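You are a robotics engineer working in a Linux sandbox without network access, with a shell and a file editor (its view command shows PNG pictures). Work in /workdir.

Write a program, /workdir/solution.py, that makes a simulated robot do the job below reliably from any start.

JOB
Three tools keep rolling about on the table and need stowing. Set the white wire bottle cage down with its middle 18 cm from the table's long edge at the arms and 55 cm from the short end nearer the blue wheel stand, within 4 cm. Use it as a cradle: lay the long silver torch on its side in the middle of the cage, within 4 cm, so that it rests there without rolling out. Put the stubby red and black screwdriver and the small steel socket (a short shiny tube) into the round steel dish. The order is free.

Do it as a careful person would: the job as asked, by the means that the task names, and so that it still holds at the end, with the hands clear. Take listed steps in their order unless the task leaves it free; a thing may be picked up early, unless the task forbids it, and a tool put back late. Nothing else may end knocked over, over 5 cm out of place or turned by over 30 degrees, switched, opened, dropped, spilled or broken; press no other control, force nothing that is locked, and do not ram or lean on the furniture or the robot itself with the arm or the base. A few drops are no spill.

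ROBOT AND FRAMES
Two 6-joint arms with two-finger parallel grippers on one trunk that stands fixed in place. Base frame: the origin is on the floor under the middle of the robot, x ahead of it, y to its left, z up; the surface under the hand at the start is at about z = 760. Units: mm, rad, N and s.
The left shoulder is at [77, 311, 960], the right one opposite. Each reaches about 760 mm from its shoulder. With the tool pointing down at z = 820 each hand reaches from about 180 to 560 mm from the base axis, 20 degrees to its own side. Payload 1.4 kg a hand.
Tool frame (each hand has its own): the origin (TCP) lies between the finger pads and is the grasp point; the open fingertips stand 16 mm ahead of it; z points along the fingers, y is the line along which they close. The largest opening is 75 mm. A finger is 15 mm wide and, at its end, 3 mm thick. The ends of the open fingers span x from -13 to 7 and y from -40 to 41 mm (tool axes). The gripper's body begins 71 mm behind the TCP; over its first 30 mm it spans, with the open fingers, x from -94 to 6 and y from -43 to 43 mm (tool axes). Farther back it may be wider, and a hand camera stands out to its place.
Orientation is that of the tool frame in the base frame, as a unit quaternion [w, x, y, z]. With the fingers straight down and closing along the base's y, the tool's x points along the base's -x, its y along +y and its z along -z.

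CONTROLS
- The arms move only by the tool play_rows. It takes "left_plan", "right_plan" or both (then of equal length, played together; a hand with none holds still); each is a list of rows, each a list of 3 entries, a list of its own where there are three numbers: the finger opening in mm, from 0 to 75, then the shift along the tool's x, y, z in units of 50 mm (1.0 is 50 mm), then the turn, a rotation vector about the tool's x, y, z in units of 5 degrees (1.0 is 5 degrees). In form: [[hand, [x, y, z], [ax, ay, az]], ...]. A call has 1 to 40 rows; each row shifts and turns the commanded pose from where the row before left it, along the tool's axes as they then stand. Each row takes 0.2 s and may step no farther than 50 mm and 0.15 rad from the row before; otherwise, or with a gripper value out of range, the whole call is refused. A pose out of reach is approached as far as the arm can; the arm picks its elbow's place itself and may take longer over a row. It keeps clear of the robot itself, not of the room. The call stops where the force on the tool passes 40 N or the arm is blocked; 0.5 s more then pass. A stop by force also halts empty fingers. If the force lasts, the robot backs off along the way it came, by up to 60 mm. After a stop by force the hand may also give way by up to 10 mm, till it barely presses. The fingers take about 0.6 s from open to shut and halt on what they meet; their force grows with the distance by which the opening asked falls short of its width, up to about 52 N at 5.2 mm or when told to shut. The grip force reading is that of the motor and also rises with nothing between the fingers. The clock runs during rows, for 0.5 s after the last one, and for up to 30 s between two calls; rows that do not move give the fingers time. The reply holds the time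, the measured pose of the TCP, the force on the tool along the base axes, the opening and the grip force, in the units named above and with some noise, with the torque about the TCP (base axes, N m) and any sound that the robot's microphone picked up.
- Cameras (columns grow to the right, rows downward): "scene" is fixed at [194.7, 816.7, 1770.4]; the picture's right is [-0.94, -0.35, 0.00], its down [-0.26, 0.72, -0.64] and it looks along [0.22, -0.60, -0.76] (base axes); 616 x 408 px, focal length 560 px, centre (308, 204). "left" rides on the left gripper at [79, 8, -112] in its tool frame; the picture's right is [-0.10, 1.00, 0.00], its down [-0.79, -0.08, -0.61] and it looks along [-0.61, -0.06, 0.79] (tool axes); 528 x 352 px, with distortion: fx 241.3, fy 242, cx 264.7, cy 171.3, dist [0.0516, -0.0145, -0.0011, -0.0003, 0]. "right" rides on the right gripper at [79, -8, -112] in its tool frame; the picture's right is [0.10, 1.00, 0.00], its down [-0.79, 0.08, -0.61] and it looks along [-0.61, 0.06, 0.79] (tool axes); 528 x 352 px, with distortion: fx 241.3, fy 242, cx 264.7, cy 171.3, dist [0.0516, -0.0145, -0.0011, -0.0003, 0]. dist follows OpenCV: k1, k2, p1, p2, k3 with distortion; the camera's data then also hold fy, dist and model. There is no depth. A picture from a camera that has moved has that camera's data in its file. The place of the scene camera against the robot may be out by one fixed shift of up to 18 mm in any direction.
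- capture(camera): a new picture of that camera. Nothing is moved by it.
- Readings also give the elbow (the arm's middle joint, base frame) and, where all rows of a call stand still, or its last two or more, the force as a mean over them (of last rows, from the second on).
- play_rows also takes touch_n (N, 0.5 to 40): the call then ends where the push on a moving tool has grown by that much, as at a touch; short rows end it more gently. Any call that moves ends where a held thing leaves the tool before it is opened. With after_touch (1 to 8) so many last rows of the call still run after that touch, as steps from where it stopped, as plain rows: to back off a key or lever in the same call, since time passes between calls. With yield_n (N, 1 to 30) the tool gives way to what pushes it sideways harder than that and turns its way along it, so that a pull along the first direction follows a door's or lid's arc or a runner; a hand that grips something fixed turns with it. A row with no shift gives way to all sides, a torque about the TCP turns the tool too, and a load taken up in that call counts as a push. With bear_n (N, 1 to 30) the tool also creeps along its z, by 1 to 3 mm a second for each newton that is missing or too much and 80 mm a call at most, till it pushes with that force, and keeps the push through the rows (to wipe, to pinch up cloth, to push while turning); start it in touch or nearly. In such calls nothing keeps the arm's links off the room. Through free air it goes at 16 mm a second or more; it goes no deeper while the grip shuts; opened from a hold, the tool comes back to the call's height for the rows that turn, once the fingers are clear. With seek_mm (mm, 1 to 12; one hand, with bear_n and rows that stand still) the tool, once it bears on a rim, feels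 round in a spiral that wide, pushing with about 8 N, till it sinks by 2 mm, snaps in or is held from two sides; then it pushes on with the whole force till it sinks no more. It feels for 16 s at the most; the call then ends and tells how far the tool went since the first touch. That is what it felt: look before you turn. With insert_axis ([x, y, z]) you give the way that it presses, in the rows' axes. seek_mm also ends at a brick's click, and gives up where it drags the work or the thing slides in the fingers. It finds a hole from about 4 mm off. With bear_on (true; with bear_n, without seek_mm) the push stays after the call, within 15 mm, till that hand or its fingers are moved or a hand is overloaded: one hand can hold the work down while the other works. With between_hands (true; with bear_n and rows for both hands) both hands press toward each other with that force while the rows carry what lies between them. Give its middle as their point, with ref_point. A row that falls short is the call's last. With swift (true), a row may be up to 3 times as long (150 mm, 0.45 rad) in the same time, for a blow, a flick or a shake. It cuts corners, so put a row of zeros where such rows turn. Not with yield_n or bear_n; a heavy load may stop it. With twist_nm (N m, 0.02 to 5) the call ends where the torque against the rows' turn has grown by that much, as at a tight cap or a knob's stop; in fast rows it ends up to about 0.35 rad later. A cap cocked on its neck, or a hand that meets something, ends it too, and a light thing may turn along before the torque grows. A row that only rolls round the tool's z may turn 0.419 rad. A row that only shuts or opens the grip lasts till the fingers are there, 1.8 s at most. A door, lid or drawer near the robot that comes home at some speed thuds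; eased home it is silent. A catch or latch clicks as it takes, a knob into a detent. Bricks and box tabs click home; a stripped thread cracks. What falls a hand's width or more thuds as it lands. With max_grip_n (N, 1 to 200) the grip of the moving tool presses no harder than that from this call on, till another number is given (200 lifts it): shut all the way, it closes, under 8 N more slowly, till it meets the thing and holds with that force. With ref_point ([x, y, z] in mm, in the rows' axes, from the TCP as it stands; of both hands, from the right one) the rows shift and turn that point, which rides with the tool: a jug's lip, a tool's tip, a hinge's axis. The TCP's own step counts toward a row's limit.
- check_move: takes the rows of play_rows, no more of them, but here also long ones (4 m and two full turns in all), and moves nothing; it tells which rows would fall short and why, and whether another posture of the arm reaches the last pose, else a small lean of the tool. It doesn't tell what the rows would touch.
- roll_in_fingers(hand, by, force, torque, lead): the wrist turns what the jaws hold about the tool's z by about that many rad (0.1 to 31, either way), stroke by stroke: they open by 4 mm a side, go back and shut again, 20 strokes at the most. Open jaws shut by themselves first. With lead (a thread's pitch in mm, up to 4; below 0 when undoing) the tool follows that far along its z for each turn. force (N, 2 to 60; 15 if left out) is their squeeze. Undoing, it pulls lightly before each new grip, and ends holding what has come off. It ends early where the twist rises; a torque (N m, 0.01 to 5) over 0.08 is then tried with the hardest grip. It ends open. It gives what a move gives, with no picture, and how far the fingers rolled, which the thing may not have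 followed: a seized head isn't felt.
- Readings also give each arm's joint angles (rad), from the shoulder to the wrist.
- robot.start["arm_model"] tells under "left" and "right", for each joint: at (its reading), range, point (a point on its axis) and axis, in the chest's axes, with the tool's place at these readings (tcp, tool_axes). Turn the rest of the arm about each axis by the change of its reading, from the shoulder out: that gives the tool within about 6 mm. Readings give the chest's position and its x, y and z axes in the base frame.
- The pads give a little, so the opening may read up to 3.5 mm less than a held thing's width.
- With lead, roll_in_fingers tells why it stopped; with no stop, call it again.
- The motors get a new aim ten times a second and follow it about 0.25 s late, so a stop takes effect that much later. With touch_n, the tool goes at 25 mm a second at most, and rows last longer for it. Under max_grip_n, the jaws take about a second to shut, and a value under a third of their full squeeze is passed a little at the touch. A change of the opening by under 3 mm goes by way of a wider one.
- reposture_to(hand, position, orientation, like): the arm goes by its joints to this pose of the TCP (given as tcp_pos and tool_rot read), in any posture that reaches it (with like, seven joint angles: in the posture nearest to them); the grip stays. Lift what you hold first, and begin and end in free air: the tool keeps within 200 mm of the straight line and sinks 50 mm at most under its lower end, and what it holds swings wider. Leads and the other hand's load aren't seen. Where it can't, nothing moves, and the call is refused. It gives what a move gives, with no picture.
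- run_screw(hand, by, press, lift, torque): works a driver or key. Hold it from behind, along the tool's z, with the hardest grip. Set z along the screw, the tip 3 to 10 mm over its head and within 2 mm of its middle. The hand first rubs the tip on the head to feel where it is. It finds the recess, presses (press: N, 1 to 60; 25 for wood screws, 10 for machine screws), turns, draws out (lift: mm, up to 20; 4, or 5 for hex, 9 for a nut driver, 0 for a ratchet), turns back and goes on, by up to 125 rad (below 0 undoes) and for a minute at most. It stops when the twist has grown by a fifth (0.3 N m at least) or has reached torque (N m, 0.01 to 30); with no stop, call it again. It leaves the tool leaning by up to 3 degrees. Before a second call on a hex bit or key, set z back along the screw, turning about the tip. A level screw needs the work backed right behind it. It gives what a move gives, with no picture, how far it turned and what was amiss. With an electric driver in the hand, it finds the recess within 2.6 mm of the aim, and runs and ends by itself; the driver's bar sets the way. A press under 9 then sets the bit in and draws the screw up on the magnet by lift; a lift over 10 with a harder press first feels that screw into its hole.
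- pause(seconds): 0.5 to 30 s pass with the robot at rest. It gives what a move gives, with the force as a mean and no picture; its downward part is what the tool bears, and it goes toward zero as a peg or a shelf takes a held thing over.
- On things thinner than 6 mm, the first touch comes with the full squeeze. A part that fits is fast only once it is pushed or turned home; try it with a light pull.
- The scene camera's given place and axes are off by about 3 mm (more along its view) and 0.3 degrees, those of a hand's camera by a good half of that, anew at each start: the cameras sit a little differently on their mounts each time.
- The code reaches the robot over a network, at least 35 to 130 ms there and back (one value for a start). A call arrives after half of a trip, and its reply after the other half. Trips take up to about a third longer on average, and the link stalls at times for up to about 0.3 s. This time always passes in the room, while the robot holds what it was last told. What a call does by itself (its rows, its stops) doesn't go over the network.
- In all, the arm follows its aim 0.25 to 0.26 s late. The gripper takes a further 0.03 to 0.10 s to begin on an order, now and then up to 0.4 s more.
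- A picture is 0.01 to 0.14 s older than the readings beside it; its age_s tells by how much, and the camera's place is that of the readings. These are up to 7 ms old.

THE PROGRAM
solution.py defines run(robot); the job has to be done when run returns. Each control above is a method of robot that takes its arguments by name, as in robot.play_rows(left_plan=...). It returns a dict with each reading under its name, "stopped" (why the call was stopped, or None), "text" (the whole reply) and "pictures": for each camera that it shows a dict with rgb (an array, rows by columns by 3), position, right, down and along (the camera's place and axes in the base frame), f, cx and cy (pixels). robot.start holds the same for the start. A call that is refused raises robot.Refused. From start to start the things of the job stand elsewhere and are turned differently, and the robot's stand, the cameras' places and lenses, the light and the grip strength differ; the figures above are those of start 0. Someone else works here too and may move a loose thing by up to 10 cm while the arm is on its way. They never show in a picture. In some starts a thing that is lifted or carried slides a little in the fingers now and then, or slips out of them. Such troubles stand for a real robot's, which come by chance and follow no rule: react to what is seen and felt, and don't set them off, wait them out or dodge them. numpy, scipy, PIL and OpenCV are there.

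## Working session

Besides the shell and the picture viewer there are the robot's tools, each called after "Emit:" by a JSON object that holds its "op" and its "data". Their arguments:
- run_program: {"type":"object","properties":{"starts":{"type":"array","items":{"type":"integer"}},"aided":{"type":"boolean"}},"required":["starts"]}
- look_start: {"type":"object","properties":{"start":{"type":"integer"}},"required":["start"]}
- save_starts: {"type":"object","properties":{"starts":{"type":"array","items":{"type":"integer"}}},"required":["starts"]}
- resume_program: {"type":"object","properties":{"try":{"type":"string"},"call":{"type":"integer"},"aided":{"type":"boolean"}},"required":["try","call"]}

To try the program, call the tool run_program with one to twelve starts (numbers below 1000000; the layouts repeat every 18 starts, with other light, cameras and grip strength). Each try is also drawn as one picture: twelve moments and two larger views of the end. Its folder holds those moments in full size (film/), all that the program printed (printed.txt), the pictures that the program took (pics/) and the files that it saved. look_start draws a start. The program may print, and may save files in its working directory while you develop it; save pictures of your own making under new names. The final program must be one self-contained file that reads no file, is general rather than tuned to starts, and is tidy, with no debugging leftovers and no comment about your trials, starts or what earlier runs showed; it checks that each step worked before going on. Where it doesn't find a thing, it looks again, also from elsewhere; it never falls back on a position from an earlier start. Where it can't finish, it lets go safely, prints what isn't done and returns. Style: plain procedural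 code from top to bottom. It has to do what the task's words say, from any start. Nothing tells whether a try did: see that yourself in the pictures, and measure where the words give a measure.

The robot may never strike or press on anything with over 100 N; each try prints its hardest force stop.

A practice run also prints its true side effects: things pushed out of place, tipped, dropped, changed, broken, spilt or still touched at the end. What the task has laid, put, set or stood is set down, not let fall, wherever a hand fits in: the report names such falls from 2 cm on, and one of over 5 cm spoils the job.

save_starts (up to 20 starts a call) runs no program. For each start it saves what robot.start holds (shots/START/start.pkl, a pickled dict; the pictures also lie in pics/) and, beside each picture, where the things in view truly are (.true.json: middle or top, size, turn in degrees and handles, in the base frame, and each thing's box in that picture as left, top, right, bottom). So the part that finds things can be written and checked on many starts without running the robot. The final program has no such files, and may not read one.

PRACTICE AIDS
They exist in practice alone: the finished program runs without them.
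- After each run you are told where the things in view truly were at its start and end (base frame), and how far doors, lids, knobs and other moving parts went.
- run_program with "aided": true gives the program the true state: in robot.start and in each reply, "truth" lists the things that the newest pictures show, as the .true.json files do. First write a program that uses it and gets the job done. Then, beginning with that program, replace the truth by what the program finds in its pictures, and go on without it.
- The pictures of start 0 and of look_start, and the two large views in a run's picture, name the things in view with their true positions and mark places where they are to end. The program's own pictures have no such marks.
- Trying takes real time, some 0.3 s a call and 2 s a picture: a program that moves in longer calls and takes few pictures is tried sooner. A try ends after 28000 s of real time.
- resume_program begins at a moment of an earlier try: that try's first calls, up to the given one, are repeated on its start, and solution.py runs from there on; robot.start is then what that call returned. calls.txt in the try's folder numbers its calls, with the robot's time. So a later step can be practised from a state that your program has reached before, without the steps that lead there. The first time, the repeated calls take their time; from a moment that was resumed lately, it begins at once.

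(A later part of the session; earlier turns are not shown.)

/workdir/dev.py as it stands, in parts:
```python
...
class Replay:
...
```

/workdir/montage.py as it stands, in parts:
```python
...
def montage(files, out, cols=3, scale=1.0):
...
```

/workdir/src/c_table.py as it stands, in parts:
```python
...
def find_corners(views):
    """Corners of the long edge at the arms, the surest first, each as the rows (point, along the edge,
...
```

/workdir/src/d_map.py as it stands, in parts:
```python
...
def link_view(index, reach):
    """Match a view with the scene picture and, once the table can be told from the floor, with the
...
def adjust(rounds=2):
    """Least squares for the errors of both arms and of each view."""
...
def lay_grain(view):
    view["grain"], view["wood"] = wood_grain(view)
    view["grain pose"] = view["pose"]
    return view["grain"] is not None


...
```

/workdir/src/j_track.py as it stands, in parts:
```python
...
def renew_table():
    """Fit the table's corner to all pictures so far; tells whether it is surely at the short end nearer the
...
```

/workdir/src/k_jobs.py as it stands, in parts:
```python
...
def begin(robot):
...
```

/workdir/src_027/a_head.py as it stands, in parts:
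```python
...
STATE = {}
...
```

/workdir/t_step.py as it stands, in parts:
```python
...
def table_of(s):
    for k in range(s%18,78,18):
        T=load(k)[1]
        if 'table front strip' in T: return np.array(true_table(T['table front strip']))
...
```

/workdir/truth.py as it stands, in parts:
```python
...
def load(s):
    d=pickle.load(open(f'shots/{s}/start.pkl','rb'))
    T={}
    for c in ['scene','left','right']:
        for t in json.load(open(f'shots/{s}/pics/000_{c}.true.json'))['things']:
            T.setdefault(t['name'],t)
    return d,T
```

```bash
cd /workdir && cat src/j_track.py src/k_jobs.py
```

```text
# ---------------------------------------------------------------- keeping track of the things

NEW_FIT = {"dish": 0.53, "screwdriver": 0.49, "torch": 0.4, "cage": 0.25, "socket": 0.44}
KNOWN_FIT = {"dish": 0.42, "screwdriver": 0.45, "torch": 0.32, "cage": 0.16, "socket": 0.3}
SEARCH_STEP = {"dish": 5.0, "screwdriver": 7.0, "torch": 8.0, "cage": 7.0, "socket": 3.5}
SLIDES_AND_TURNS = {"cage": [2, 1, 2, 0.06, 0.06, 0.06], "socket": [1, 0.5, 1, 0.012, 0.012, 0.012],
                    "torch": [2, 1, 2, 0.012, 0.04, 0.012], "screwdriver": [2, 1, 2, 0.012, 0.04, 0.012]}
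WORK_ZONE = np.array([[100.0, 0.0], [1200.0, 340.0]])
NEARBY = 135.0
LOOKOUT = np.array([0.0, -0.15, 1.45, 0.9, np.pi / 2, 0.0])


def work_spots(step):
    grid = np.stack(np.meshgrid(*[np.arange(low, high, step) for low, high in WORK_ZONE.T]), -1).reshape(-1, 2)
    return table_point(grid[:, :1], grid[:, 1:])


def sightings(view, name, middle, radius):
    """Fits of a thing within a radius, in each way that it may rest."""
    spots = work_spots(SEARCH_STEP[name])
    spots = spots[np.linalg.norm(spots - middle[:2], axis=1) < radius]
    return [(score - 0.03 * (name == "cage" and rest > 0), share, pose) for rest in range(len(RESTS[name]))
            for score, share, pose in search(view, name, spots, rest)]


def track(view, name, everywhere):
    """Look for a thing in a view, where it was and round about; tells whether it is seen.
    A thing is trusted as far as it has fitted so far, and only a better fit elsewhere overrules that."""
    known, trust = STATE["things"].get(name), STATE["trust"].get(name, 0.0)
    expected, bar, seen = fit_at(view, name, known)[1] if known else 0.0, NEW_FIT[name], False
    if expected > 0.33:
        score, share, pose = refine(view, name, known, 3.0 if trust else 5.0, 0.006)
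        if score > KNOWN_FIT[name] * (0.8 if floor_at(name, known[0]) else 1.0):
            detail = view["matrix"][0, 0] / np.linalg.norm(known[0] - view["pose"][0])
            STATE["things"][name] = between(known, pose, min(0.8 * share * detail ** 2, 1.0) if trust else 1.0)
            STATE["trust"][name] = ((trust or score) + score) / 2
            bar, seen = max(bar, score + 0.08), True
    if expected < 0.5:
        bar = max(bar, trust + 0.05)
    if everywhere or expected > 0.5 or not (trust or seen):
        radius = np.inf if everywhere or not (trust or seen) else NEARBY
        for score, share, pose in sightings(view, name, known[0] if known else Z, radius):
            if score > bar and share > 0.85 - 0.25 * (score > bar + 0.1 and view["camera"] != "scene"):
                STATE["things"][name], STATE["trust"][name], bar, seen = pose, score, score, True
    return seen


def evidence(views, look, places, turns, doubt):
    """For many poses, by how much all that the views show of a look fits better than by chance."""
    weight, total = look[:, 13:].clip(0).sum(1), 0.0
    for view in views:
        value, _, seen = read_probes(view, look, places, turns)
        total += ((value - doubt * weight) * seen).sum(1)
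    return total / weight.sum()


def renew_grip(views):
    """Measure how the held thing sits, since it may have turned or slid in the fingers."""
    load = STATE["load"]
    name, tool = load["name"], tool_pose(load["hand"])
    pose, axes = compose(tool, load["grip"]), tool[1].T
    freedom = np.diag(SLIDES_AND_TURNS[name]) @ block_diag(axes, axes)
    sharp = [{**view, "free": view["clear"]} for view in views]

    def rate(tried, shown=sharp, doubt=0.2):
        slid, turned = (tried ** 2).reshape(-1, 2, 3).sum(2).T / 4
        return (evidence(shown, LOOKS[kind_of(name, pose)], *moved(pose, tried @ freedom, tool[0]), doubt)
                - 0.028 * np.sqrt(1 + slid) - 0.012 * np.log(1 + turned))

    guesses = np.random.default_rng(0).normal(size=(900, 6)) * [2.5, 1, 2.5, 3.5, 5 if name in ("cage", "socket") else 10, 3.5]
    guesses = guesses[rate(guesses, [softened(view, 4.0) for view in sharp], 0.1).argsort()[-3:]]
    best, _ = max([climb(rate, guess) for guess in [np.zeros(6), *guesses]], key=lambda found: found[1])
    (place,), (rot,) = moved(pose, best[None] @ freedom, tool[0])
    load["grip"] = compose(inverse(tool), (place, rot))


def observe(*cameras, everywhere=False):
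    """Take pictures and renew what is known of the things; tells which of them were seen."""
    views, load, seen = [look(camera) for camera in cameras], STATE["load"], []
    for view in views:
        add_cues(view)
    if load and len(views) > 1:
        renew_grip(views)
    for view in views:
        view["free"] = view["clear"] * masked(view, load_solids())
        for name in THINGS:
            if not (load and load["name"] == name) and track(view, name, everywhere):
                seen.append(name)
                if name in PROFILE:
                    view["free"] = view["free"] * masked(view, slices(name, STATE["things"][name]))
    return seen


def inspect(points, everywhere=False, **wishes):
    """Look at some points with a hand camera; tells which things were seen."""
    hand, q = vantage(points, **wishes)
    park(other(hand))
    travel(hand, q, STATE["load"])
    return observe(hand, everywhere=everywhere)


def patch_of_table(place, radius):
    return np.r_[place[:2], TABLE_Z + 15] + np.vstack([circle(radius, 12), circle(radius / 2, 6)])


def renew_table():
    """Fit the table's corner to all pictures so far; tells whether it is surely at the short end nearer the
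    blue wheel stand, as it is if the table is seen to run on for more than twice its distance from the stand."""
    corners, stand = find_corners(tied_views() + [look("scene")]), STATE["stand"]
    nearer = [corner for corner, length in corners if stand is not None and (stand - corner[0]) @ corner[1] < length / 2]
    STATE["table"] = (nearer + [corner for corner, _ in corners] + [STATE["table"]])[0]
    return bool(nearer)


def look_about(hand, posture, outward):
    park(other(hand))
    travel(hand, np.r_[-outward - SIDE[hand] * heading(STATE["table"][2]) / 2, posture[1:]])
    view = look(hand)
    if STATE["stand"] is None:
        STATE["stand"] = find_stand(view)


def find_table():
    """Look far over the table and down at its edges, to either side, till its corner is sure."""
    renew_table()
    for posture, outward in ((LOOKOUT, 0.0), (PARKED, 1.15), (PARKED, 0.2), (LOOKOUT, 0.9), (PARKED, 1.6)):
        for hand in SIDE:
            attempt(lambda: look_about(hand, posture, outward))
            if renew_table():
                return


def well_shown(view, points):
    free = sample(cv2.erode(view["free"], disc(6)), project(view, points)[None])[0] > 0.5
    return free & is_steep(view, points) & (np.linalg.norm(points - view["pose"][0], axis=1) < 480)


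def patches_to_search(last):
    """Round a thing's last place first, then always where it is likeliest to have been missed so far."""
    spots = np.insert(work_spots(20.0), 2, TABLE_Z + 15, axis=1)
    stretch = np.min([np.linalg.norm(spots - root[0], axis=1) for root in READ_ROOT.values()], axis=0)
    spots = spots[(stretch < 800) & (spots[:, 0] > BEAM[1, 0])]
    apart = np.linalg.norm(spots[:, :2] - (last[0][:2] if last else table_point(700, 130)), axis=1)
    first_view = len(STATE["views"]) if last else 1
    if last:
        yield from (patch_of_table(last[0], radius) for radius in (70, 130))
    chance, neighbours = np.exp(-apart / 130), np.linalg.norm(spots - spots[:, None], axis=2) < 110
    for _ in range(10):
        left = chance * 0.2 ** np.sum([well_shown(view, spots) for view in STATE["views"][first_view:]], axis=0)
        near = neighbours[(neighbours @ left).argmax()]
        chance[near] *= 0.6
        yield np.random.default_rng(0).choice(spots[near], 24, p=left[near] / left[near].sum())


def find(name):
    """Look for a thing till it is seen, each time from a new side."""
    shun = []
    for patch in patches_to_search(STATE["things"].get(name)):
        attempt(lambda: inspect(patch, shun=shun, distances=(260.0, 320.0, 400.0)))
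        if STATE["trust"].get(name) or name in observe("scene"):
            return
        shun.append(STATE["views"][-1]["pose"][0])
    raise Mishap(f"the {name} is nowhere to be seen")


# ---------------------------------------------------------------- the steps of the job

MOST_TRIES = 7


def choose_pick(name, aside):
    """The best way to grasp a thing for its goal or, failing that or if asked to, for a spare place.
    A cage with no firm hold in reach is to be dragged nearer."""
    pose, picks, others = STATE["things"][name], pick_options(name), scenery(known_things(name))
    for spare in [True] if aside else [False, True]:
        goals = spare_goals(name, pose) if spare else goals_of(name, pose)
        move = best_move(picks, goals, others)
        if move:
            return {**move[1], "goals": goals, "spare": spare, "drag": False}
    if name == "cage":
        goals = nearer_goals(name, pose)
        move = best_move(pick_options(name, wire_holds(pose)), goals, others)
        if move:
            return {**move[1], "goals": goals, "spare": True, "drag": True}
    raise Mishap(f"no way to move the {name}")


def confirm_pick(pick):
    """Look once more and fit the grasp to what is seen; tells whether it still holds good."""
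    name, hand = pick["name"], pick["hand"]
    before = STATE["things"][name]
    if name not in observe(hand) and not behind_beam(hand, tool_pose(hand), before[0]):
        STATE["trust"][name] = 0.0
        return False
    pose = STATE["things"][name]
    tool = compose(pose, compose(inverse(before), pick["tool"]))
    if is_round(name, pose):
        tool = shifted(pick["tool"], pose[0] - before[0])
    shift, angle = pose_gap(tool, pick["tool"])
    if shift > 15 or angle > 0.2 or posture_cost(hand, tool, HOVER[name] / 2) == np.inf:
        return False
    pick["tool"] = tool
    crowding, pick["opening"] = best_opening(pick, tool, pose, scenery(known_things(name)))
    return crowding < np.inf


def find_with_holder(name):
    for thing in (HOLDER.get(name, name), name):
        if not STATE["trust"].get(thing):
            find(thing)


def line_up(name, aside):
    """Bring a hand close before a thing, looking and planning anew till the plan fits what is seen."""
    for _ in range(4):
        find_with_holder(name)
        pick = choose_pick(name, aside)
        hand = pick["hand"]
        STATE["tried"].append({"hand": hand, "tool": pick["tool"]})
        park(other(hand))
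        travel(hand, solve_joints(hand, backed_off(pick["tool"], STAND_OFF)))
        if confirm_pick(pick):
            STATE["opening"][hand] = pick["opening"]
            reach(hand, backed_off(pick["tool"], LAST_LOOK[name]))
            if confirm_pick(pick):
                return pick
            withdraw(hand)
    raise Mishap(f"could not line up with the {name}")


def holding(hand):
    return STATE["opening"][hand] == 0 and finger_gap(hand) > 1.2


def check_hold(pick):
    if not holding(pick["hand"]):
        raise Mishap(f"the {pick['name']} slipped out")


def close_in(hand, tool):
    """Go slowly to a pose where something may be in the way; tells how far the tool stays short of it."""
    if glide(hand, tool, 7.0) not in (None, "out of reach"):
        return np.inf
    short = pose_gap(tool_pose(hand), tool)[0]
    return short if short > 14 else reach(hand, tool)


def pinch(pick):
    name, hand, tool = pick["name"], pick["hand"], pick["tool"]
    STATE["opening"][hand], STATE["trust"][name] = pick["opening"], 0.0
    reach(hand, backed_off(tool, LAST_LOOK[name] - 10))
    if close_in(hand, tool) > 4.5:
        raise Mishap(f"a finger met something on the way to the {name}")
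    set_fingers(hand, pick["width"] + 5)
    set_fingers(hand, 0.0)
    if not holding(hand) or abs(finger_gap(hand) - pick["width"]) > 6:
        raise Mishap(f"the fingers did not close on the {name}")
    STATE["load"] = pick
    STATE["tried"].pop()
    del STATE["things"][name]


def drag(pick):
    place = best_place(pick, pick["goals"], scenery(STATE["things"]))
    if place:
        glide(pick["hand"], place[1], 10.0)
    let_go(pick["hand"], pick["opening"])


def lift(pick):
    name, hand, tool = pick["name"], pick["hand"], pick["tool"]
    others = cKDTree(scenery(STATE["things"]))
    for rise in HOVER[name] * np.array([0.5, 0.8, 1.1]):
        if load_gaps(name, compose(shifted(tool, rise * Z), pick["grip"]), others)[1] > 16:
            break
    glide(hand, shifted(tool, rise * Z), 10.0)
    check_hold(pick)
    if finger_gap(hand) < pick["width"] - 5:
        glide(hand, tool, 7.0)
        let_go(hand, pick["opening"])
        raise Mishap(f"the {name} slid to the fingertips")
    observe(hand, "scene")


def choose_place(pick, like):
    """Where and how to set the held thing down, by a tool pose like the given one if that is no worse:
    at its goal or, failing that, at a spare place."""
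    pick["tool"] = like
    name, pose, others = pick["name"], compose(like, pick["grip"]), scenery(STATE["things"])
    if pick["spare"] or name == "cage":
        tree = cKDTree(others)
        goals = [(cost, goal) for cost, goal in pick["goals"] if load_gaps(name, goal, tree)[1] > 5]
    else:
        goals = goals_of(name, pose)
    place = best_place(pick, goals, others)
    if not place:
        pick.update(spare=True, goals=spare_goals(name, pose))
        place = best_place(pick, pick["goals"], others)
    if not place:
        raise Mishap(f"no way to set the {name} down")
    return place[1:]


def see_holder(pick):
    """Make sure that the cage or the dish is seen where the held thing is to go."""
    hand, holder = pick["hand"], HOLDER.get(pick["name"])
    if holder in observe(hand, "scene") or not holder or pick["spare"]:
        return
    shun = []
    for radius in (80, 130, 130):
        if holder in inspect(patch_of_table(STATE["things"][holder][0], radius), near=(hand, true_joints(hand)), shun=shun):
            return
        shun.append(STATE["views"][-1]["pose"][0])
    raise Mishap(f"the {holder} is not where it was")


def bring(pick):
    """Carry the held thing over its goal, looking there at the goal and at how the thing is held."""
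    hand, seen_for = pick["hand"], None
    for looks_left in (3, 2, 1, 0):
        tool, opening = choose_place(pick, seen_for or tool_pose(hand))
        hover = way_in(pick, tool, HOVER[pick["name"]])
        if not are_alike(hover, tool_pose(hand)):
            travel(hand, solve_joints(hand, hover), pick)
        check_hold(pick)
        if not looks_left or (seen_for and are_alike(tool, seen_for)):
            return tool, opening
        see_holder(pick)
        seen_for = tool


def set_down(pick, tool, opening):
    hand = pick["hand"]
    for height in (HOVER[pick["name"]], 26.0, 12.0) if pick["name"] == "torch" else (HOVER[pick["name"]], 18.0):
        reach(hand, way_in(pick, tool, height), 12.0)
        check_hold(pick)
    if close_in(hand, shifted(tool, -1.5 * Z)) > 11:
        reach(hand, way_in(pick, tool, HOVER[pick["name"]]), 12.0)
        raise Mishap(f"the {pick['name']} met something on its way down")
    check_hold(pick)
    let_go(hand, opening)


def let_go(hand, opening):
    """Stop pressing, open the fingers and draw them back."""
    load = STATE["load"]
    send(hand, [read_joints(hand)], lead=0.3)
    if load:
        name, STATE["load"] = load["name"], None
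        STATE["things"][name] = settled(name, compose(tool_pose(hand), load["grip"]))
        STATE["trust"].update({name: 0.0, HOLDER.get(name, name): 0.0})
    set_fingers(hand, opening)
    withdraw(hand)
    observe(hand)


def withdraw(hand):
    """Back the open fingers away from whatever is between them."""
    tool = tool_pose(hand)
    for distance, step in ((45.0, 10.0), (STAND_OFF, 20.0)):
        if joint_room(hand, solve_joints(hand, backed_off(tool, distance))) > 0:
            glide(hand, backed_off(tool, distance), step)
    set_fingers(hand, 75.0)


def stow(name, aside=False):
    pick = line_up(name, aside)
    pinch(pick)
    if pick["drag"]:
        drag(pick)
    else:
        lift(pick)
        set_down(pick, *bring(pick))
    find_with_holder(name)


def put_aside(load):
    """Set what is held down at a spare place or, failing that, lower it where it is."""
    hand = load["hand"]
    for _ in range(2):
        load.update(spare=True, goals=spare_goals(load["name"], compose(tool_pose(hand), load["grip"])))
        if not holding(hand) or attempt(lambda: set_down(load, *bring(load))):
            return
    if holding(hand):
        height = carry(compose(tool_pose(hand), load["grip"]), SKIN[load["name"]])[:, 2].min() - TABLE_Z
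        attempt(lambda: glide(hand, shifted(tool_pose(hand), -height * Z), 7.0))


def recover():
    """After a mishap, set down what is still held and get the hands clear."""
    if STATE["load"]:
        put_aside(STATE["load"])
    for hand in SIDE:
        if STATE["opening"][hand] < 75 or tool_pose(hand)[0][2] < TABLE_Z + 70:
            attempt(lambda: let_go(hand, min(max(STATE["opening"][hand], finger_gap(hand) + 18), 75.0)))


def cage_miss():
    return np.linalg.norm(STATE["things"]["cage"][0][:2] - cage_goal())


def torch_in_cage():
    if "torch" not in STATE["things"] or "cage" not in STATE["things"]:
        return False
    place, rot = compose(inverse(STATE["things"]["cage"]), STATE["things"]["torch"])
    return np.linalg.norm(place[:2]) < 37 and abs(place[1]) < 18 and abs(rot[0, 0]) > 0.92


def is_done(name):
    if not STATE["trust"].get(name):
        return False
    if name == "cage":
        return STATE["things"]["cage"][1][2, 2] > 0.97 and cage_miss() < (36 if torch_in_cage() else 27)
    if name == "torch":
        return is_done("cage") and torch_in_cage()
    return in_dish(STATE["things"][name][0])


def cage_suits_torch():
    """Whether laying the torch in now is no worse than turning the cage first."""
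    move = torch_move(STATE["things"]["cage"], pick_options("torch"))
    cost = move[0] if move else 20.0
    return cost < SECOND_MOVE or cost < SECOND_MOVE + min([cost for cost, _ in cage_goals()] + [np.inf])


def advance(name, tries):
    """Take one step toward having a thing in its place."""
    find_with_holder(name)
    if is_done(name):
        return
    if name == "cage" and torch_in_cage():
        stow("torch", aside=True)
    elif name == "torch" and tries <= MOST_TRIES - 2 and not cage_suits_torch():
        stow("cage")
    else:
        stow(name)


def begin(robot):
    STATE.update(robot=robot, reading=robot.start, views=[], links=[], mount={}, lens={},
                 table=UNKNOWN_TABLE, stand=None, things={}, trust={}, tried=[], load=None,
                 errors={hand: ARM_USUAL for hand in SIDE}, offset={hand: np.zeros(6) for hand in SIDE},
                 opening={hand: 75.0 for hand in SIDE}, slack={hand: np.zeros(6) for hand in SIDE})
    TRUE_ROOT.update(READ_ROOT)
    STATE["aim"] = {hand: read_pose(hand) for hand in SIDE}
    scene = make_view("scene", robot.start["pictures"]["scene"])
    lay_grain(scene)
    STATE["views"].append(scene)
    adjust()
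    for hand in SIDE:
        calibrate_with(make_view(hand, robot.start["pictures"][hand]))


def find_all():
    for name in THINGS:
        if not STATE["trust"].get(name):
            attempt(lambda: find(name))


def park_both():
    for hand in SIDE:
        attempt(lambda: park(hand))


def survey():
    park_both()
    observe("scene", everywhere=True)
    for from_end in (340, 560, 780, 980):
        attempt(lambda: inspect(patch_of_table(table_point(from_end, 130), 130), True, distances=(320.0, 400.0)))
    renew_table()
    find_all()


def look_over():
    """Take nothing for granted, and look at the dish and the cage with what is in them."""
    STATE["trust"].clear()
    for holder in ("dish", "cage"):
        if holder in STATE["things"]:
            inspect(patch_of_table(STATE["things"][holder][0], 85))


def pending(tries):
    return [name for name in tries
            if not is_done(name) and tries[name] < MOST_TRIES and (name != "torch" or is_done("cage"))]


def run(robot):
    begin(robot)
    find_table()
    if STATE["table"] is UNKNOWN_TABLE:
        print("Not done: nothing is stowed, since no end of the table is seen.")
        return
    survey()
    tries = {"screwdriver": 0, "socket": 0, "cage": 0, "torch": 0}
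    while pending(tries):
        while pending(tries):
            name = min(pending(tries), key=tries.get)
            tries[name] += 1
            if not attempt(lambda: advance(name, tries[name])):
                recover()
        attempt(look_over)
        find_all()
        park_both()
        observe("scene")
    for name in tries:
        if not is_done(name):
            print(f"Not done: the {name} is not seen in its place.")
```

```bash
cd /workdir && cat t_step.py t_table.py t_stand.py t_links.py dev.py build.sh sub.py
```

```text
"""step across the true table edges in the start scene pictures"""
from dev import *
import os
def table_of(s):
    for k in range(s%18,78,18):
        T=load(k)[1]
        if 'table front strip' in T: return np.array(true_table(T['table front strip']))
if __name__=='__main__':
  rows=[]
  for s in sorted(int(d) for d in os.listdir('shots')):
    d,T=load(s); tb=table_of(s); STATE.update(robot=None,reading=d,views=[],links=[],mount={},lens={},things={},load=None,errors={h:ARM_USUAL for h in SIDE},offset={h:np.zeros(6) for h in SIDE}); TRUE_ROOT.update(READ_ROOT)
    v=make_view('scene',d['pictures']['scene']); c,u,n=tb; col=np.log(v['rgb'].astype(np.float32)+10); out=[]
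    for a,b,L in((u,n,1400),(n,u,900)):
        g=c+np.arange(0,L,4.)[:,None,None]*a+np.arange(-40,41,4.)[None,:,None]*b; g=np.concatenate([g,np.full(g.shape[:2]+(1,),760.)],-1); px=project(v,g)
        ok=(sample(v['free'],px)[:,5:16].min(1)>0.99)&is_steep(v,g[:,10]); im=sample(col,px)[ok]
        if ok.sum()<3: out+=[0,0,0]; continue
        l=np.median(im.mean(2),0); w=np.median(im[...,0]-im[...,2],0); k=np.argmax(l[3:]-l[:-3]); out+=[ok.sum()*4,l[k+3]-l[k],w[k+3]-w[k]]
    cs=find_corners(v); err=np.linalg.norm(cs[0][0][0]-c) if cs else -1
    rows.append([s,*v['pose'][0].round(-1),*out,err])
  R=np.array(rows); np.set_printoptions(precision=2,suppress=True,linewidth=170)
  print('s cam  front(len,light,warm) end(len,light,warm) olderr')
  print(R[np.argsort(R[:,5])[:12]]); print(R[(R[:,-1]<0)|(R[:,-1]>40)]); print(np.percentile(R[:,4:10],[0,5,25,50,95],axis=0)); print(len(R))
"""table finder on start pictures"""
from t_step import *
S=sorted(int(d) for d in os.listdir('shots'))[int(sys.argv[1])::int(sys.argv[2])]; R=[]
for s in S:
    d,T=load(s); tb=table_of(s); t0=time.time(); begin(Replay(d)); t1=time.time(); row=[s,len(tied_views())]
    for V in ([STATE['views'][0]],tied_views()):
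        STATE['dbg']=[]; cs=find_corners(V); goal=lambda c:c[0]+550*c[1]+180*c[2]
        row+=[*STATE['dbg'][0],STATE['dbg'][1][1],np.linalg.norm(goal(cs[0][0])-goal(tb)) if cs else -1,cs[0][1] if cs else 0]
    R.append(row+[sum(l[1]==0 for l in STATE['links']),time.time()-t1])
np.save(f'/tmp/tab{sys.argv[1]}.npy',R)
from t_step import *
runs=[r for r in sorted(os.listdir('runs')) if r>='018' and os.path.exists(f'runs/{r}/log.pkl') and r[:3] not in('022',)][int(sys.argv[1])::int(sys.argv[2])]
G=find_corners.__globals__; R=[]
for r in runs:
    L=pickle.load(open(f'runs/{r}/log.pkl','rb')); s=int(r.split('start')[1]); tb=table_of(s); begin(Replay(L[0][1]))
    scene=[STATE['views'][0]]; G['look']=lambda c:scene[0]; renew_table()
    e=[e for e in L if e[0]=='capture'][0]; STATE['reading']=e[3]; v=make_view(e[1],e[2]['pictures'][e[1]]); calibrate_with(v); st=find_stand(v)
    top=np.vstack([on_table(STATE['views'][a]['pose'],f) for a,_,f,_ in STATE['links']]+[tb[0]])
    colour=np.log(blur(v['rgb'].astype(np.float32),1.0)+15); b=colour[...,2]-colour[...,0]; b-=np.median(b[v['free']>0]); foot=tb[0]+np.array([[a,d] for a in range(370,540,20) for d in range(1000,1160,20)])@tb[1:]
    R.append([s,((top-tb[0])@tb[1]).max(),-1 if st is None else (st-tb[0])@tb[1],np.median(sample(b,project(v,np.c_[foot,np.full(len(foot),760.)])[None]))])
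    if st is None: cv2.imwrite('v/a.png',v['rgb'][:,:,::-1]); print(r,R[-1])
np.save(f'/tmp/tab{sys.argv[1]}.npy',np.array(R,float))
from t_step import *
ims=[]
for r in sys.argv[1:]:
    L=pickle.load(open(f'runs/{r}/log.pkl','rb')); s=int(r.split('start')[1]); tb=table_of(s); begin(Replay(L[0][1])); G=find_corners.__globals__
    ims+=[cv2.resize(np.ascontiguousarray(v['rgb'][:,:,::-1]),(528,352)) for v in STATE['views']][:3]; ims+=[ims[-1]*0]*(-len(ims)%3)
    scene=[STATE['views'][0]]; G['look']=lambda c:scene[0]; renew_table(); n=0
    for e in L:
        if e[0]!='capture' or e[1]=='scene': continue
        STATE['reading']=e[3]; v=make_view(e[1],e[2]['pictures'][e[1]]); calibrate_with(v); n+=1
        if n==9: break
    print(r,[v['camera'][0] for v in STATE['views']],[(a,b,len(f)) for a,b,f,_ in STATE['links']],STATE['views'][0]['error'][:3],[np.degrees(STATE['errors'][h][3:6]) for h in SIDE])
montage(ims,'v/a.png',3,0.8)
import glob,pickle,time,sys,json
for f in sorted(glob.glob('/workdir/src/*.py')): exec(compile(open(f).read(),f,'exec'))
from montage import montage
from truth import load
np.set_printoptions(precision=2,suppress=True,linewidth=170)
NAMES={'cage':'bottle cage','torch':'torch','screwdriver':'stubby screwdriver','socket':'13 mm socket','dish':'steel parts dish'}
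def true_table(t):
    a=np.radians(t['yaw']); u=np.array([np.cos(a),np.sin(a)]); n=np.array([-u[1],u[0]]); return np.array(t['top'][:2])-560*u-125*n,u,n
def true_things(T):
    out={}
    for k,n in NAMES.items():
        if n in T:
            t=T[n]; out[k]=resting(k,*t['centre'][:2],np.radians(t['yaw']),int(k=='socket' and t.get('tilt',0)>45),max(0,t['foot_top_z'][0]-760) if k in PROFILE else 0)
    return out
class Replay:
    Refused=Exception
    def __init__(s,start): s.start=start
KEEP=('rgb','pose','matrix','dist','shape','free','clear','grey','camera')
def replay(run,each=None):
    """views of a logged run as calibrated at the time, with truth and load"""
    L=pickle.load(open(f'/workdir/runs/{run}/log.pkl','rb')); begin(Replay(L[0][1])); out=[]
    for i,e in enumerate(L):
        if e[0]!='capture': continue
        STATE['reading']=e[3]; STATE['load']=e[4]; v=make_view(e[1],e[2]['pictures'][e[1]])
        if e[1] in SIDE: calibrate_with(v)
        w={k:v[k] for k in KEEP}; w.update(truth={t['name']:t for t in e[2].get('truth') or []},load=e[4],things=e[5],tag=f'{run}:{i}',table=STATE['table'],live=v,tool=tool_pose(e[1]) if e[1] in SIDE else None)
        out.append(w)
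        if each: each(w,v)
    for w in out:
        v=w.pop('live'); w['final']=v['pose'] if w['camera'] in SIDE else STATE['views'][0]['pose']
    return out
def start_views(s):
    d,T=load(s); begin(Replay(d)); out=[]
    for v in STATE['views']:
        w={k:v[k] for k in KEEP}; w.update(truth=T,load=None,things={},tag=f's{s}:{v["camera"]}',table=STATE['table'],final=v['pose'],tool=None); out.append(w)
    return out
#!/bin/bash
# build.sh [extra dev files...]
cd /workdir; cat src/*.py "$@" > solution.py; python -c "import ast;ast.parse(open('solution.py').read())"; wc -l solution.py
def sub(f,*pairs):
    s=open(f).read()
    for a,b in pairs:
        assert s.count(a)==1,(f,a,s.count(a)); s=s.replace(a,b)
    open(f,'w').write(s)
def cut(f,a,b,new):
    s=open(f).read(); i=s.index(a); j=s.index(b,i) if b else len(s); open(f,'w').write(s[:i]+new+s[j:])
```

```bash
cd /workdir && diff src_027/j_track.py src/j_track.py; diff src_027/k_jobs.py src/k_jobs.py; diff src_027/d_map.py src/d_map.py; ls shots | wc -l; ls runs | tail -20
```

```text
108,109c108,117
< def go_to_lookout(hand, swing):
<     """Raise a hand so that its camera looks far over the table."""
---
> def renew_table():
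>     """Fit the table's corner to all pictures so far; tells whether it is surely at the short end nearer the
>     blue wheel stand, as it is if the table is seen to run on for more than twice its distance from the stand."""
>     corners, stand = find_corners(tied_views() + [look("scene")]), STATE["stand"]
>     nearer = [corner for corner, length in corners if stand is not None and (stand - corner[0]) @ corner[1] < length / 2]
>     STATE["table"] = (nearer + [corner for corner, _ in corners] + [STATE["table"]])[0]
>     return bool(nearer)
> 
> 
> def look_about(hand, posture, outward):
111c119,122
<     travel(hand, LOOKOUT - SIDE[hand] * (heading(STATE["table"][2]) / 2 + swing) * np.eye(6)[0])
---
>     travel(hand, np.r_[-outward - SIDE[hand] * heading(STATE["table"][2]) / 2, posture[1:]])
>     view = look(hand)
>     if STATE["stand"] is None:
>         STATE["stand"] = find_stand(view)
115,126c126,132
<     """The table's corner at the short end nearer the blue wheel stand, or None. An end is surely
<     that one if the table is seen to run on for more than twice its distance from the stand."""
<     corners, stand = find_corners(STATE["views"][0]), None
<     for hand, swing in (("left", 0.0), ("right", 0.0), ("left", 0.9), ("right", -0.9)):
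<         attempt(lambda: go_to_lookout(hand, swing))
<         view = look(hand)
<         corners += find_corners(look("scene")) + find_corners(view)
<         stand = find_stand(view) if stand is None else stand
<         for corner, length in corners:
<             if stand is not None and (stand - corner[0]) @ corner[1] < length / 2:
<                 return corner
<     return max(corners, key=lambda found: found[1])[0] if corners else None
---
>     """Look far over the table and down at its edges, to either side, till its corner is sure."""
>     renew_table()
>     for posture, outward in ((LOOKOUT, 0.0), (PARKED, 1.15), (PARKED, 0.2), (LOOKOUT, 0.9), (PARKED, 1.6)):
>         for hand in SIDE:
>             attempt(lambda: look_about(hand, posture, outward))
>             if renew_table():
>                 return
277c277,278
<     STATE.update(robot=robot, reading=robot.start, views=[], links=[], mount={}, lens={}, things={}, trust={}, tried=[], load=None,
---
>     STATE.update(robot=robot, reading=robot.start, views=[], links=[], mount={}, lens={},
>                  table=UNKNOWN_TABLE, stand=None, things={}, trust={}, tried=[], load=None,
283,285d283
<     STATE["table"] = np.array([[BEAM[0, 0], 3000.0], [0.0, -1.0], [1.0, 0.0]])
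<     for corner, _ in find_corners(scene)[:1]:
<         STATE["table"] = corner
309,311c307
<     for corner, _ in find_corners(look("scene")) + find_corners(STATE["views"][0]):
<         if np.linalg.norm(corner[0] - STATE["table"][0]) < 60:
<             STATE["table"] = corner
---
>     renew_table()
330,331c326,327
<     STATE["table"] = find_table()
<     if STATE["table"] is None:
---
>     find_table()
>     if STATE["table"] is UNKNOWN_TABLE:
90c90,91
<     """Match a view with the scene picture and with the hand pictures that overlap it most."""
---
>     """Match a view with the scene picture and, once the table can be told from the floor, with the
>     hand pictures that overlap it most."""
94c95
<     shared = [(view["wood"] & other["wood"]).sum() for other in views[1:index]]
---
>     shared = [(view["wood"] & other["wood"]).sum() for other in views[1:index] if STATE["table"] is not UNKNOWN_TABLE]
159a161,166
> 
> 
> def tied_views():
>     """The first scene picture and the hand pictures that are tied to another one."""
>     tied = {0} | {index for link in STATE["links"] for index in link[:2]}
>     return [STATE["views"][index] for index in sorted(tied)]
138
024_start133
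024_start134
025_start200
025_start201
025_start202
025_start203
025_start204
025_start205
026_start206
026_start207
026_start208
026_start209
026_start210
026_start211
027_start212
027_start213
027_start214
027_start215
027_start216
027_start217
```

```bash
cd /workdir && export OMP_NUM_THREADS=1 && cat > t_show.py <<'E'
from t_step import *
ims=[]
for s in map(int,sys.argv[1:]):
    d,T=load(s); print(s,table_of(s).round(2).tolist(),{k:np.round(t.get('centre',t.get('top')),0).tolist() for k,t in T.items()})
    ims+=[cv2.resize(np.ascontiguousarray(d['pictures'][c]['rgb'][:,:,::-1]),(528,352)) for c in ('scene','left','right')]
montage(ims,'v/a.png',3,0.9)
E
python t_show.py 312 100 42 1
```

```text
312 [[190.0, 900.0], [0.0, -1.0], [1.0, 0.0]] {'bottle cage': [415.0, 433.0, 794.0], 'table front strip': [315.0, 340.0, 760.0], 'torch': [213.0, 343.0, 782.0], 'stubby screwdriver': [226.0, 149.0, 776.0], 'parts dish': [397.0, 131.0, 774.0], '13 mm socket': [299.0, -91.0, 774.0], 'jockey wheel': [474.0, -326.0, 767.0], 'derailleur clamp band': [486.0, -399.0, 790.0], 'gear tray': [491.0, -390.0, 777.0], 'front derailleur': [486.0, -426.0, 782.0], 'derailleur cage': [472.0, -460.0, 806.0], '16-tooth sprocket': [530.0, -110.0, 761.0], '18-tooth sprocket': [625.0, -100.0, 761.0], 'bell lever': [526.0, 468.0, 777.0], 'steel parts dish': [397.0, 131.0, 781.0]}Traceback (most recent call last):
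  File "/workdir/t_show.py", line 4, in <module>
    d,T=load(s); print(s,table_of(s).round(2).tolist(),{k:np.round(t.get('centre',t.get('top')),0).tolist() for k,t in T.items()})
        ~~~~^^^
  File "/workdir/truth.py", line 3, in load
    d=pickle.load(open(f'shots/{s}/start.pkl','rb'))
                  ~~~~^^^^^^^^^^^^^^^^^^^^^^^^^^^^^
FileNotFoundError: [Errno 2] No such file or directory: 'shots/100/start.pkl'
```

View /workdir/v/a.png

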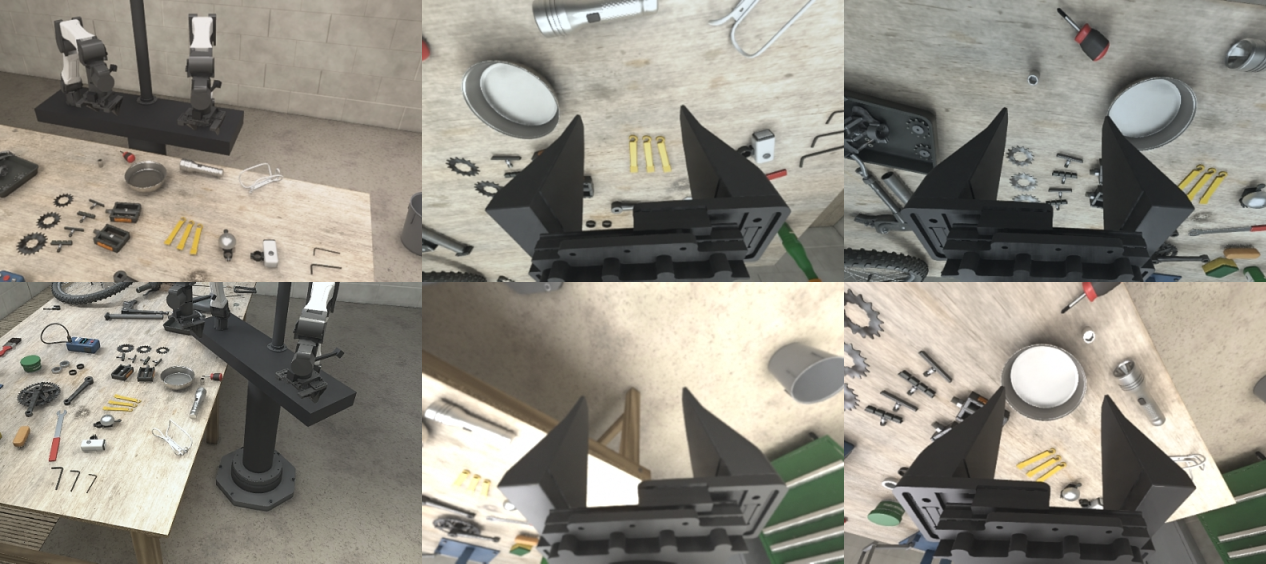

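```bash
cd /workdir && export OMP_NUM_THREADS=1 && python t_show.py 312 42 1 | cut -c1-100; cat > t_look.py <<'E'
from t_step import *
ims=[]
for r in sys.argv[1:]:
    L=pickle.load(open(f'runs/{r}/log.pkl','rb'))
    C=[e for e in L if e[0]=='capture' and e[1]!='scene'][:3]
    ims+=[np.ascontiguousarray(e[2]['pictures'][e[1]]['rgb'][:,:,::-1]) for e in C]
montage(ims,'v/b.png',3,0.9)
E
python t_look.py 027_start217 027_start212 025_start200
```

```text
312 [[190.0, 900.0], [0.0, -1.0], [1.0, 0.0]] {'bottle cage': [415.0, 433.0, 794.0], 'table front st
42 [[190.0, 900.0], [0.0, -1.0], [1.0, 0.0]] {'bottle cage': [415.0, 433.0, 794.0], 'table front str
1 [[876.59, 537.37], [-0.71, -0.71], [0.71, -0.71]] {'bottle cage': [761.0, 208.0, 794.0], 'table fr
```

View /workdir/v/a.png

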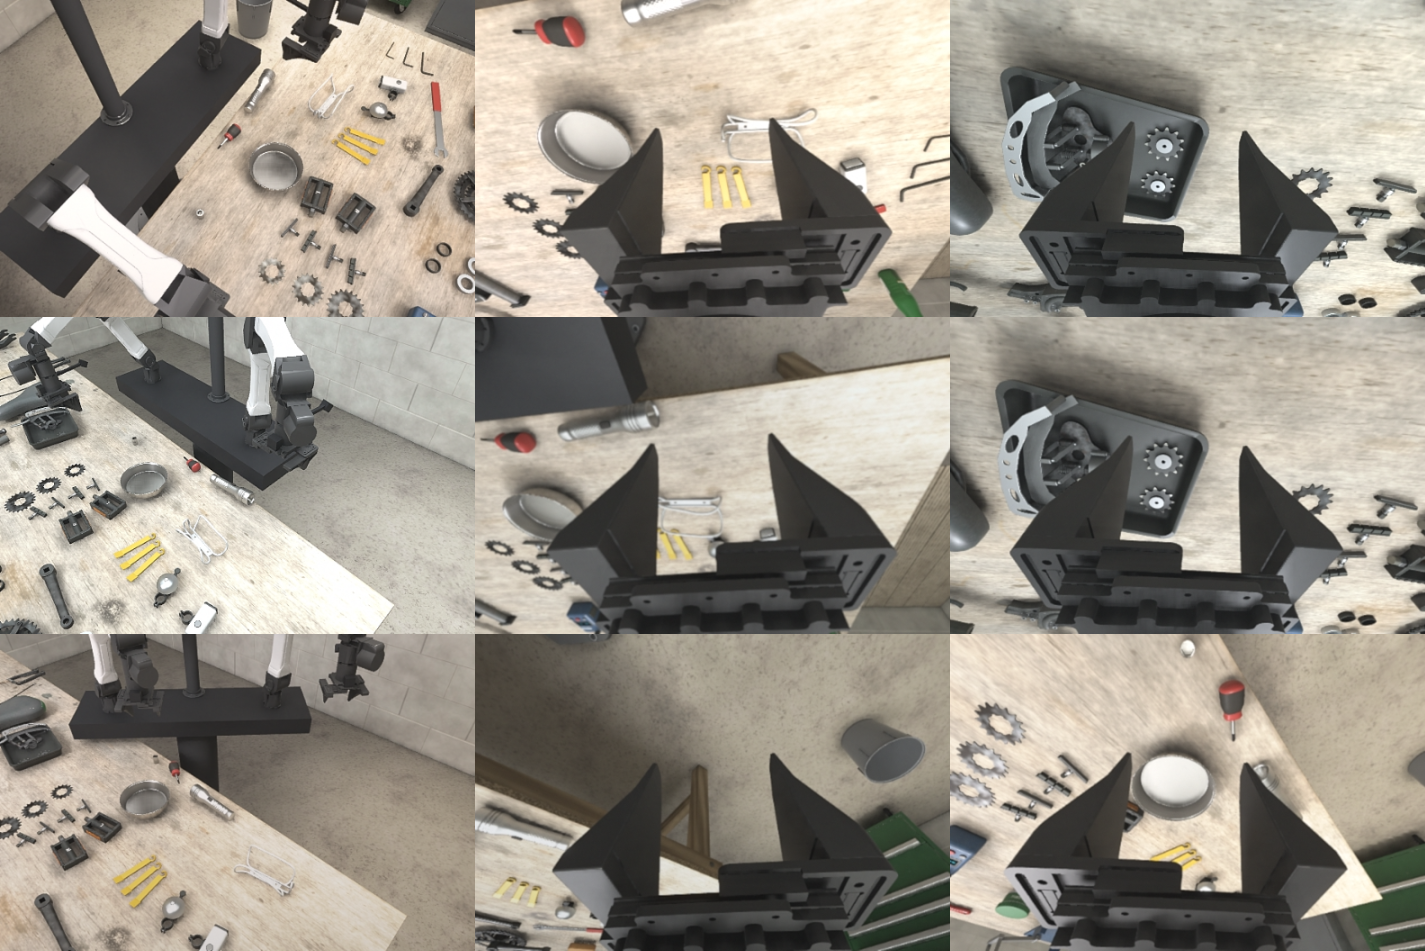

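View /workdir/v/b.png

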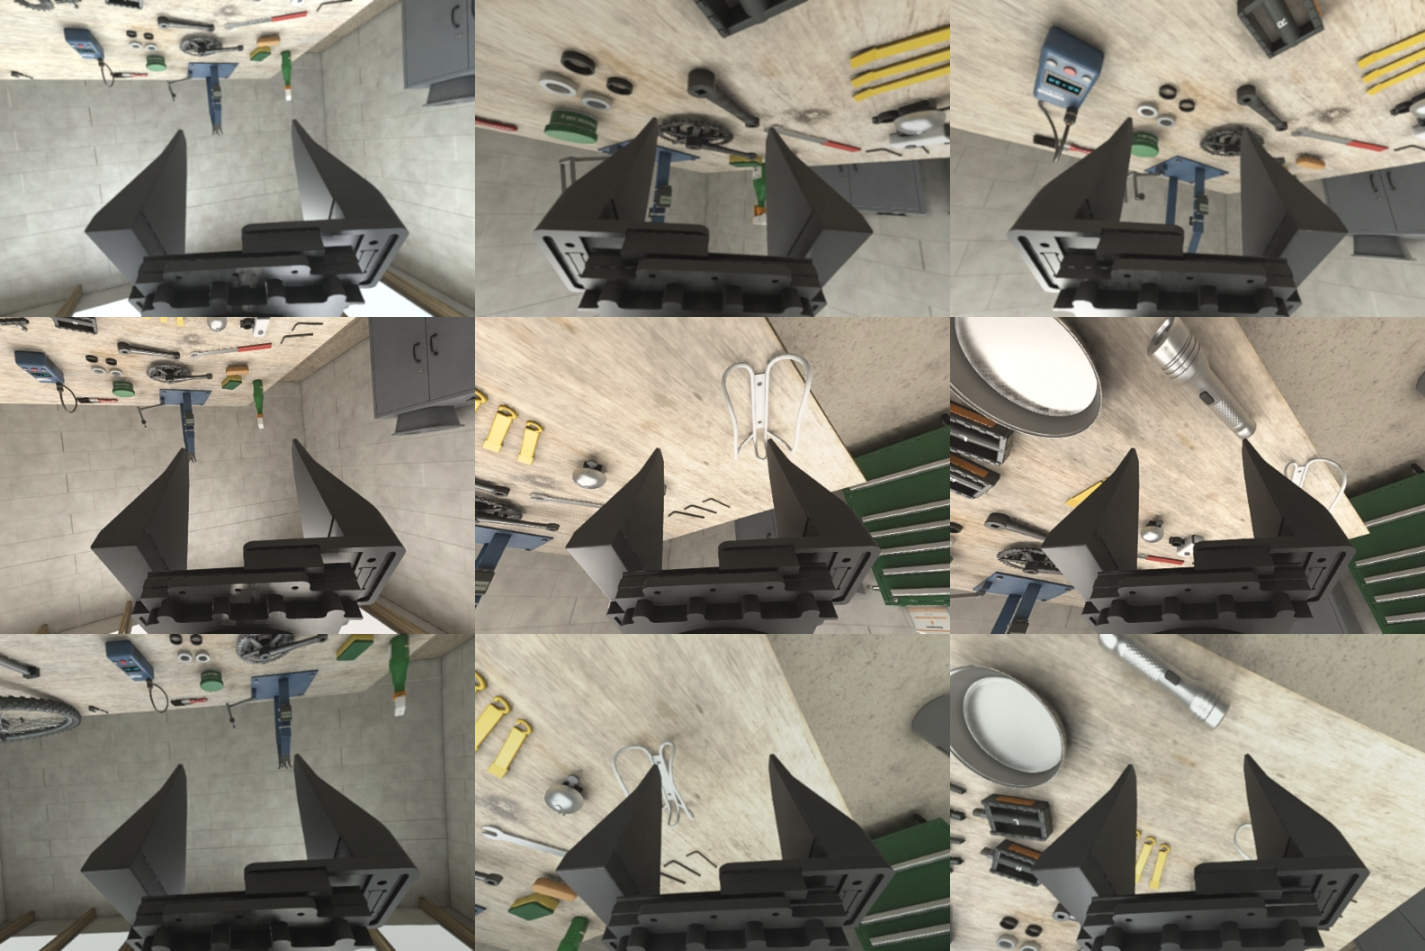

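```bash
cd /workdir && export OMP_NUM_THREADS=1 && cat > t_relink.py <<'E'
from t_step import *
for r in sys.argv[1:]:
    L=pickle.load(open(f'runs/{r}/log.pkl','rb')); s=int(r.split('start')[1]); tb=table_of(s); begin(Replay(L[0][1])); G=find_corners.__globals__
    scene=[STATE['views'][0]]; G['look']=lambda c:scene[0]; renew_table()
    print(r,[v['camera'][0] for v in STATE['views']],[(a,b,len(f)) for a,b,f,_ in STATE['links']],STATE['table'][0]-tb[0])
    for v in STATE['views']: lay_grain(v)
    for reach in (32,50):
      for k in range(1,len(STATE['views'])):
        if STATE['views'][k]['grain'] is not None: link_view(k,reach); adjust()
      print('  relinked',reach,[(a,b,len(f)) for a,b,f,_ in STATE['links']])
    ims=[np.clip(128+60*v['grain'],0,255).astype(np.uint8) for v in STATE['views'] if v['grain'] is not None]
    cv2.imwrite(f'v/g{s}.png',np.hstack(ims))
E
ls runs | grep -E "start(107|209)"; python t_relink.py $(ls runs | grep -E "start(107|209)")
```

```text
020_start107
026_start209
020_start107 ['s', 'l', 'r'] [] [-38.06  -2.03]
  relinked 32 [(1, 0, 66), (2, 0, 56), (2, np.int64(1), 57)]
  relinked 50 [(1, 0, 67), (2, 0, 55), (2, np.int64(1), 56)]
026_start209 ['s', 'l', 'r'] [] [ -0.84 -17.96]
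  relinked 32 [(2, 0, 59), (2, np.int64(1), 19)]
  relinked 50 [(1, 0, 43), (2, 0, 59), (2, np.int64(1), 19)]
```

```bash
cd /workdir && export OMP_NUM_THREADS=1 && cat > t_relink2.py <<'E'
from t_step import *
G=find_corners.__globals__
fh=cv2.findHomography
def spy(a,b,*k):
    r=fh(a,b,*k); print('   pairs',len(a),'agree',int(r[1].sum()), 'median shift',np.median((b-a)[r[1].ravel()>0],0)); return r
cv2.findHomography=spy
ims=[]
for r in sys.argv[1:]:
    L=pickle.load(open(f'runs/{r}/log.pkl','rb')); s=int(r.split('start')[1]); tb=table_of(s); print(r); begin(Replay(L[0][1]))
    g=lambda:[np.clip(128+60*v['grain'],0,255).astype(np.uint8)[::2,::2] for v in STATE['views'] if v['grain'] is not None]
    row=g()
    scene=[STATE['views'][0]]; G['look']=lambda c:scene[0]; renew_table(); print(' with table')
    for v in STATE['views']: lay_grain(v)
    row+=g()
    for k in range(1,len(STATE['views'])): link_view(k,32); adjust()
    ims.append(np.hstack(row))
cv2.imwrite('v/a.png',np.vstack(ims))
E
python t_relink2.py 020_start107 026_start209
```

```text
020_start107
   pairs 240 agree 198 median shift [-9.   -3.04]
   pairs 24 agree 5 median shift [1.63 3.29]
   pairs 184 agree 168 median shift [-15.9  -21.17]
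   pairs 31 agree 7 median shift [-6.17 -0.76]
 with table
   pairs 238 agree 198 median shift [-8.71 -3.12]
   pairs 184 agree 168 median shift [-15.9  -21.17]
   pairs 196 agree 169 median shift [ -4.65 -16.16]
026_start209
   pairs 67 agree 5 median shift [ 5.23 -6.23]
   pairs 120 agree 87 median shift [ -1.61 -14.85]
   pairs 21 agree 6 median shift [ 2.35 -6.22]
 with table
   pairs 116 agree 7 median shift [13.95 13.17]
   pairs 231 agree 177 median shift [ -1.44 -14.85]
   pairs 59 agree 19 median shift [-5.  27.3]
```

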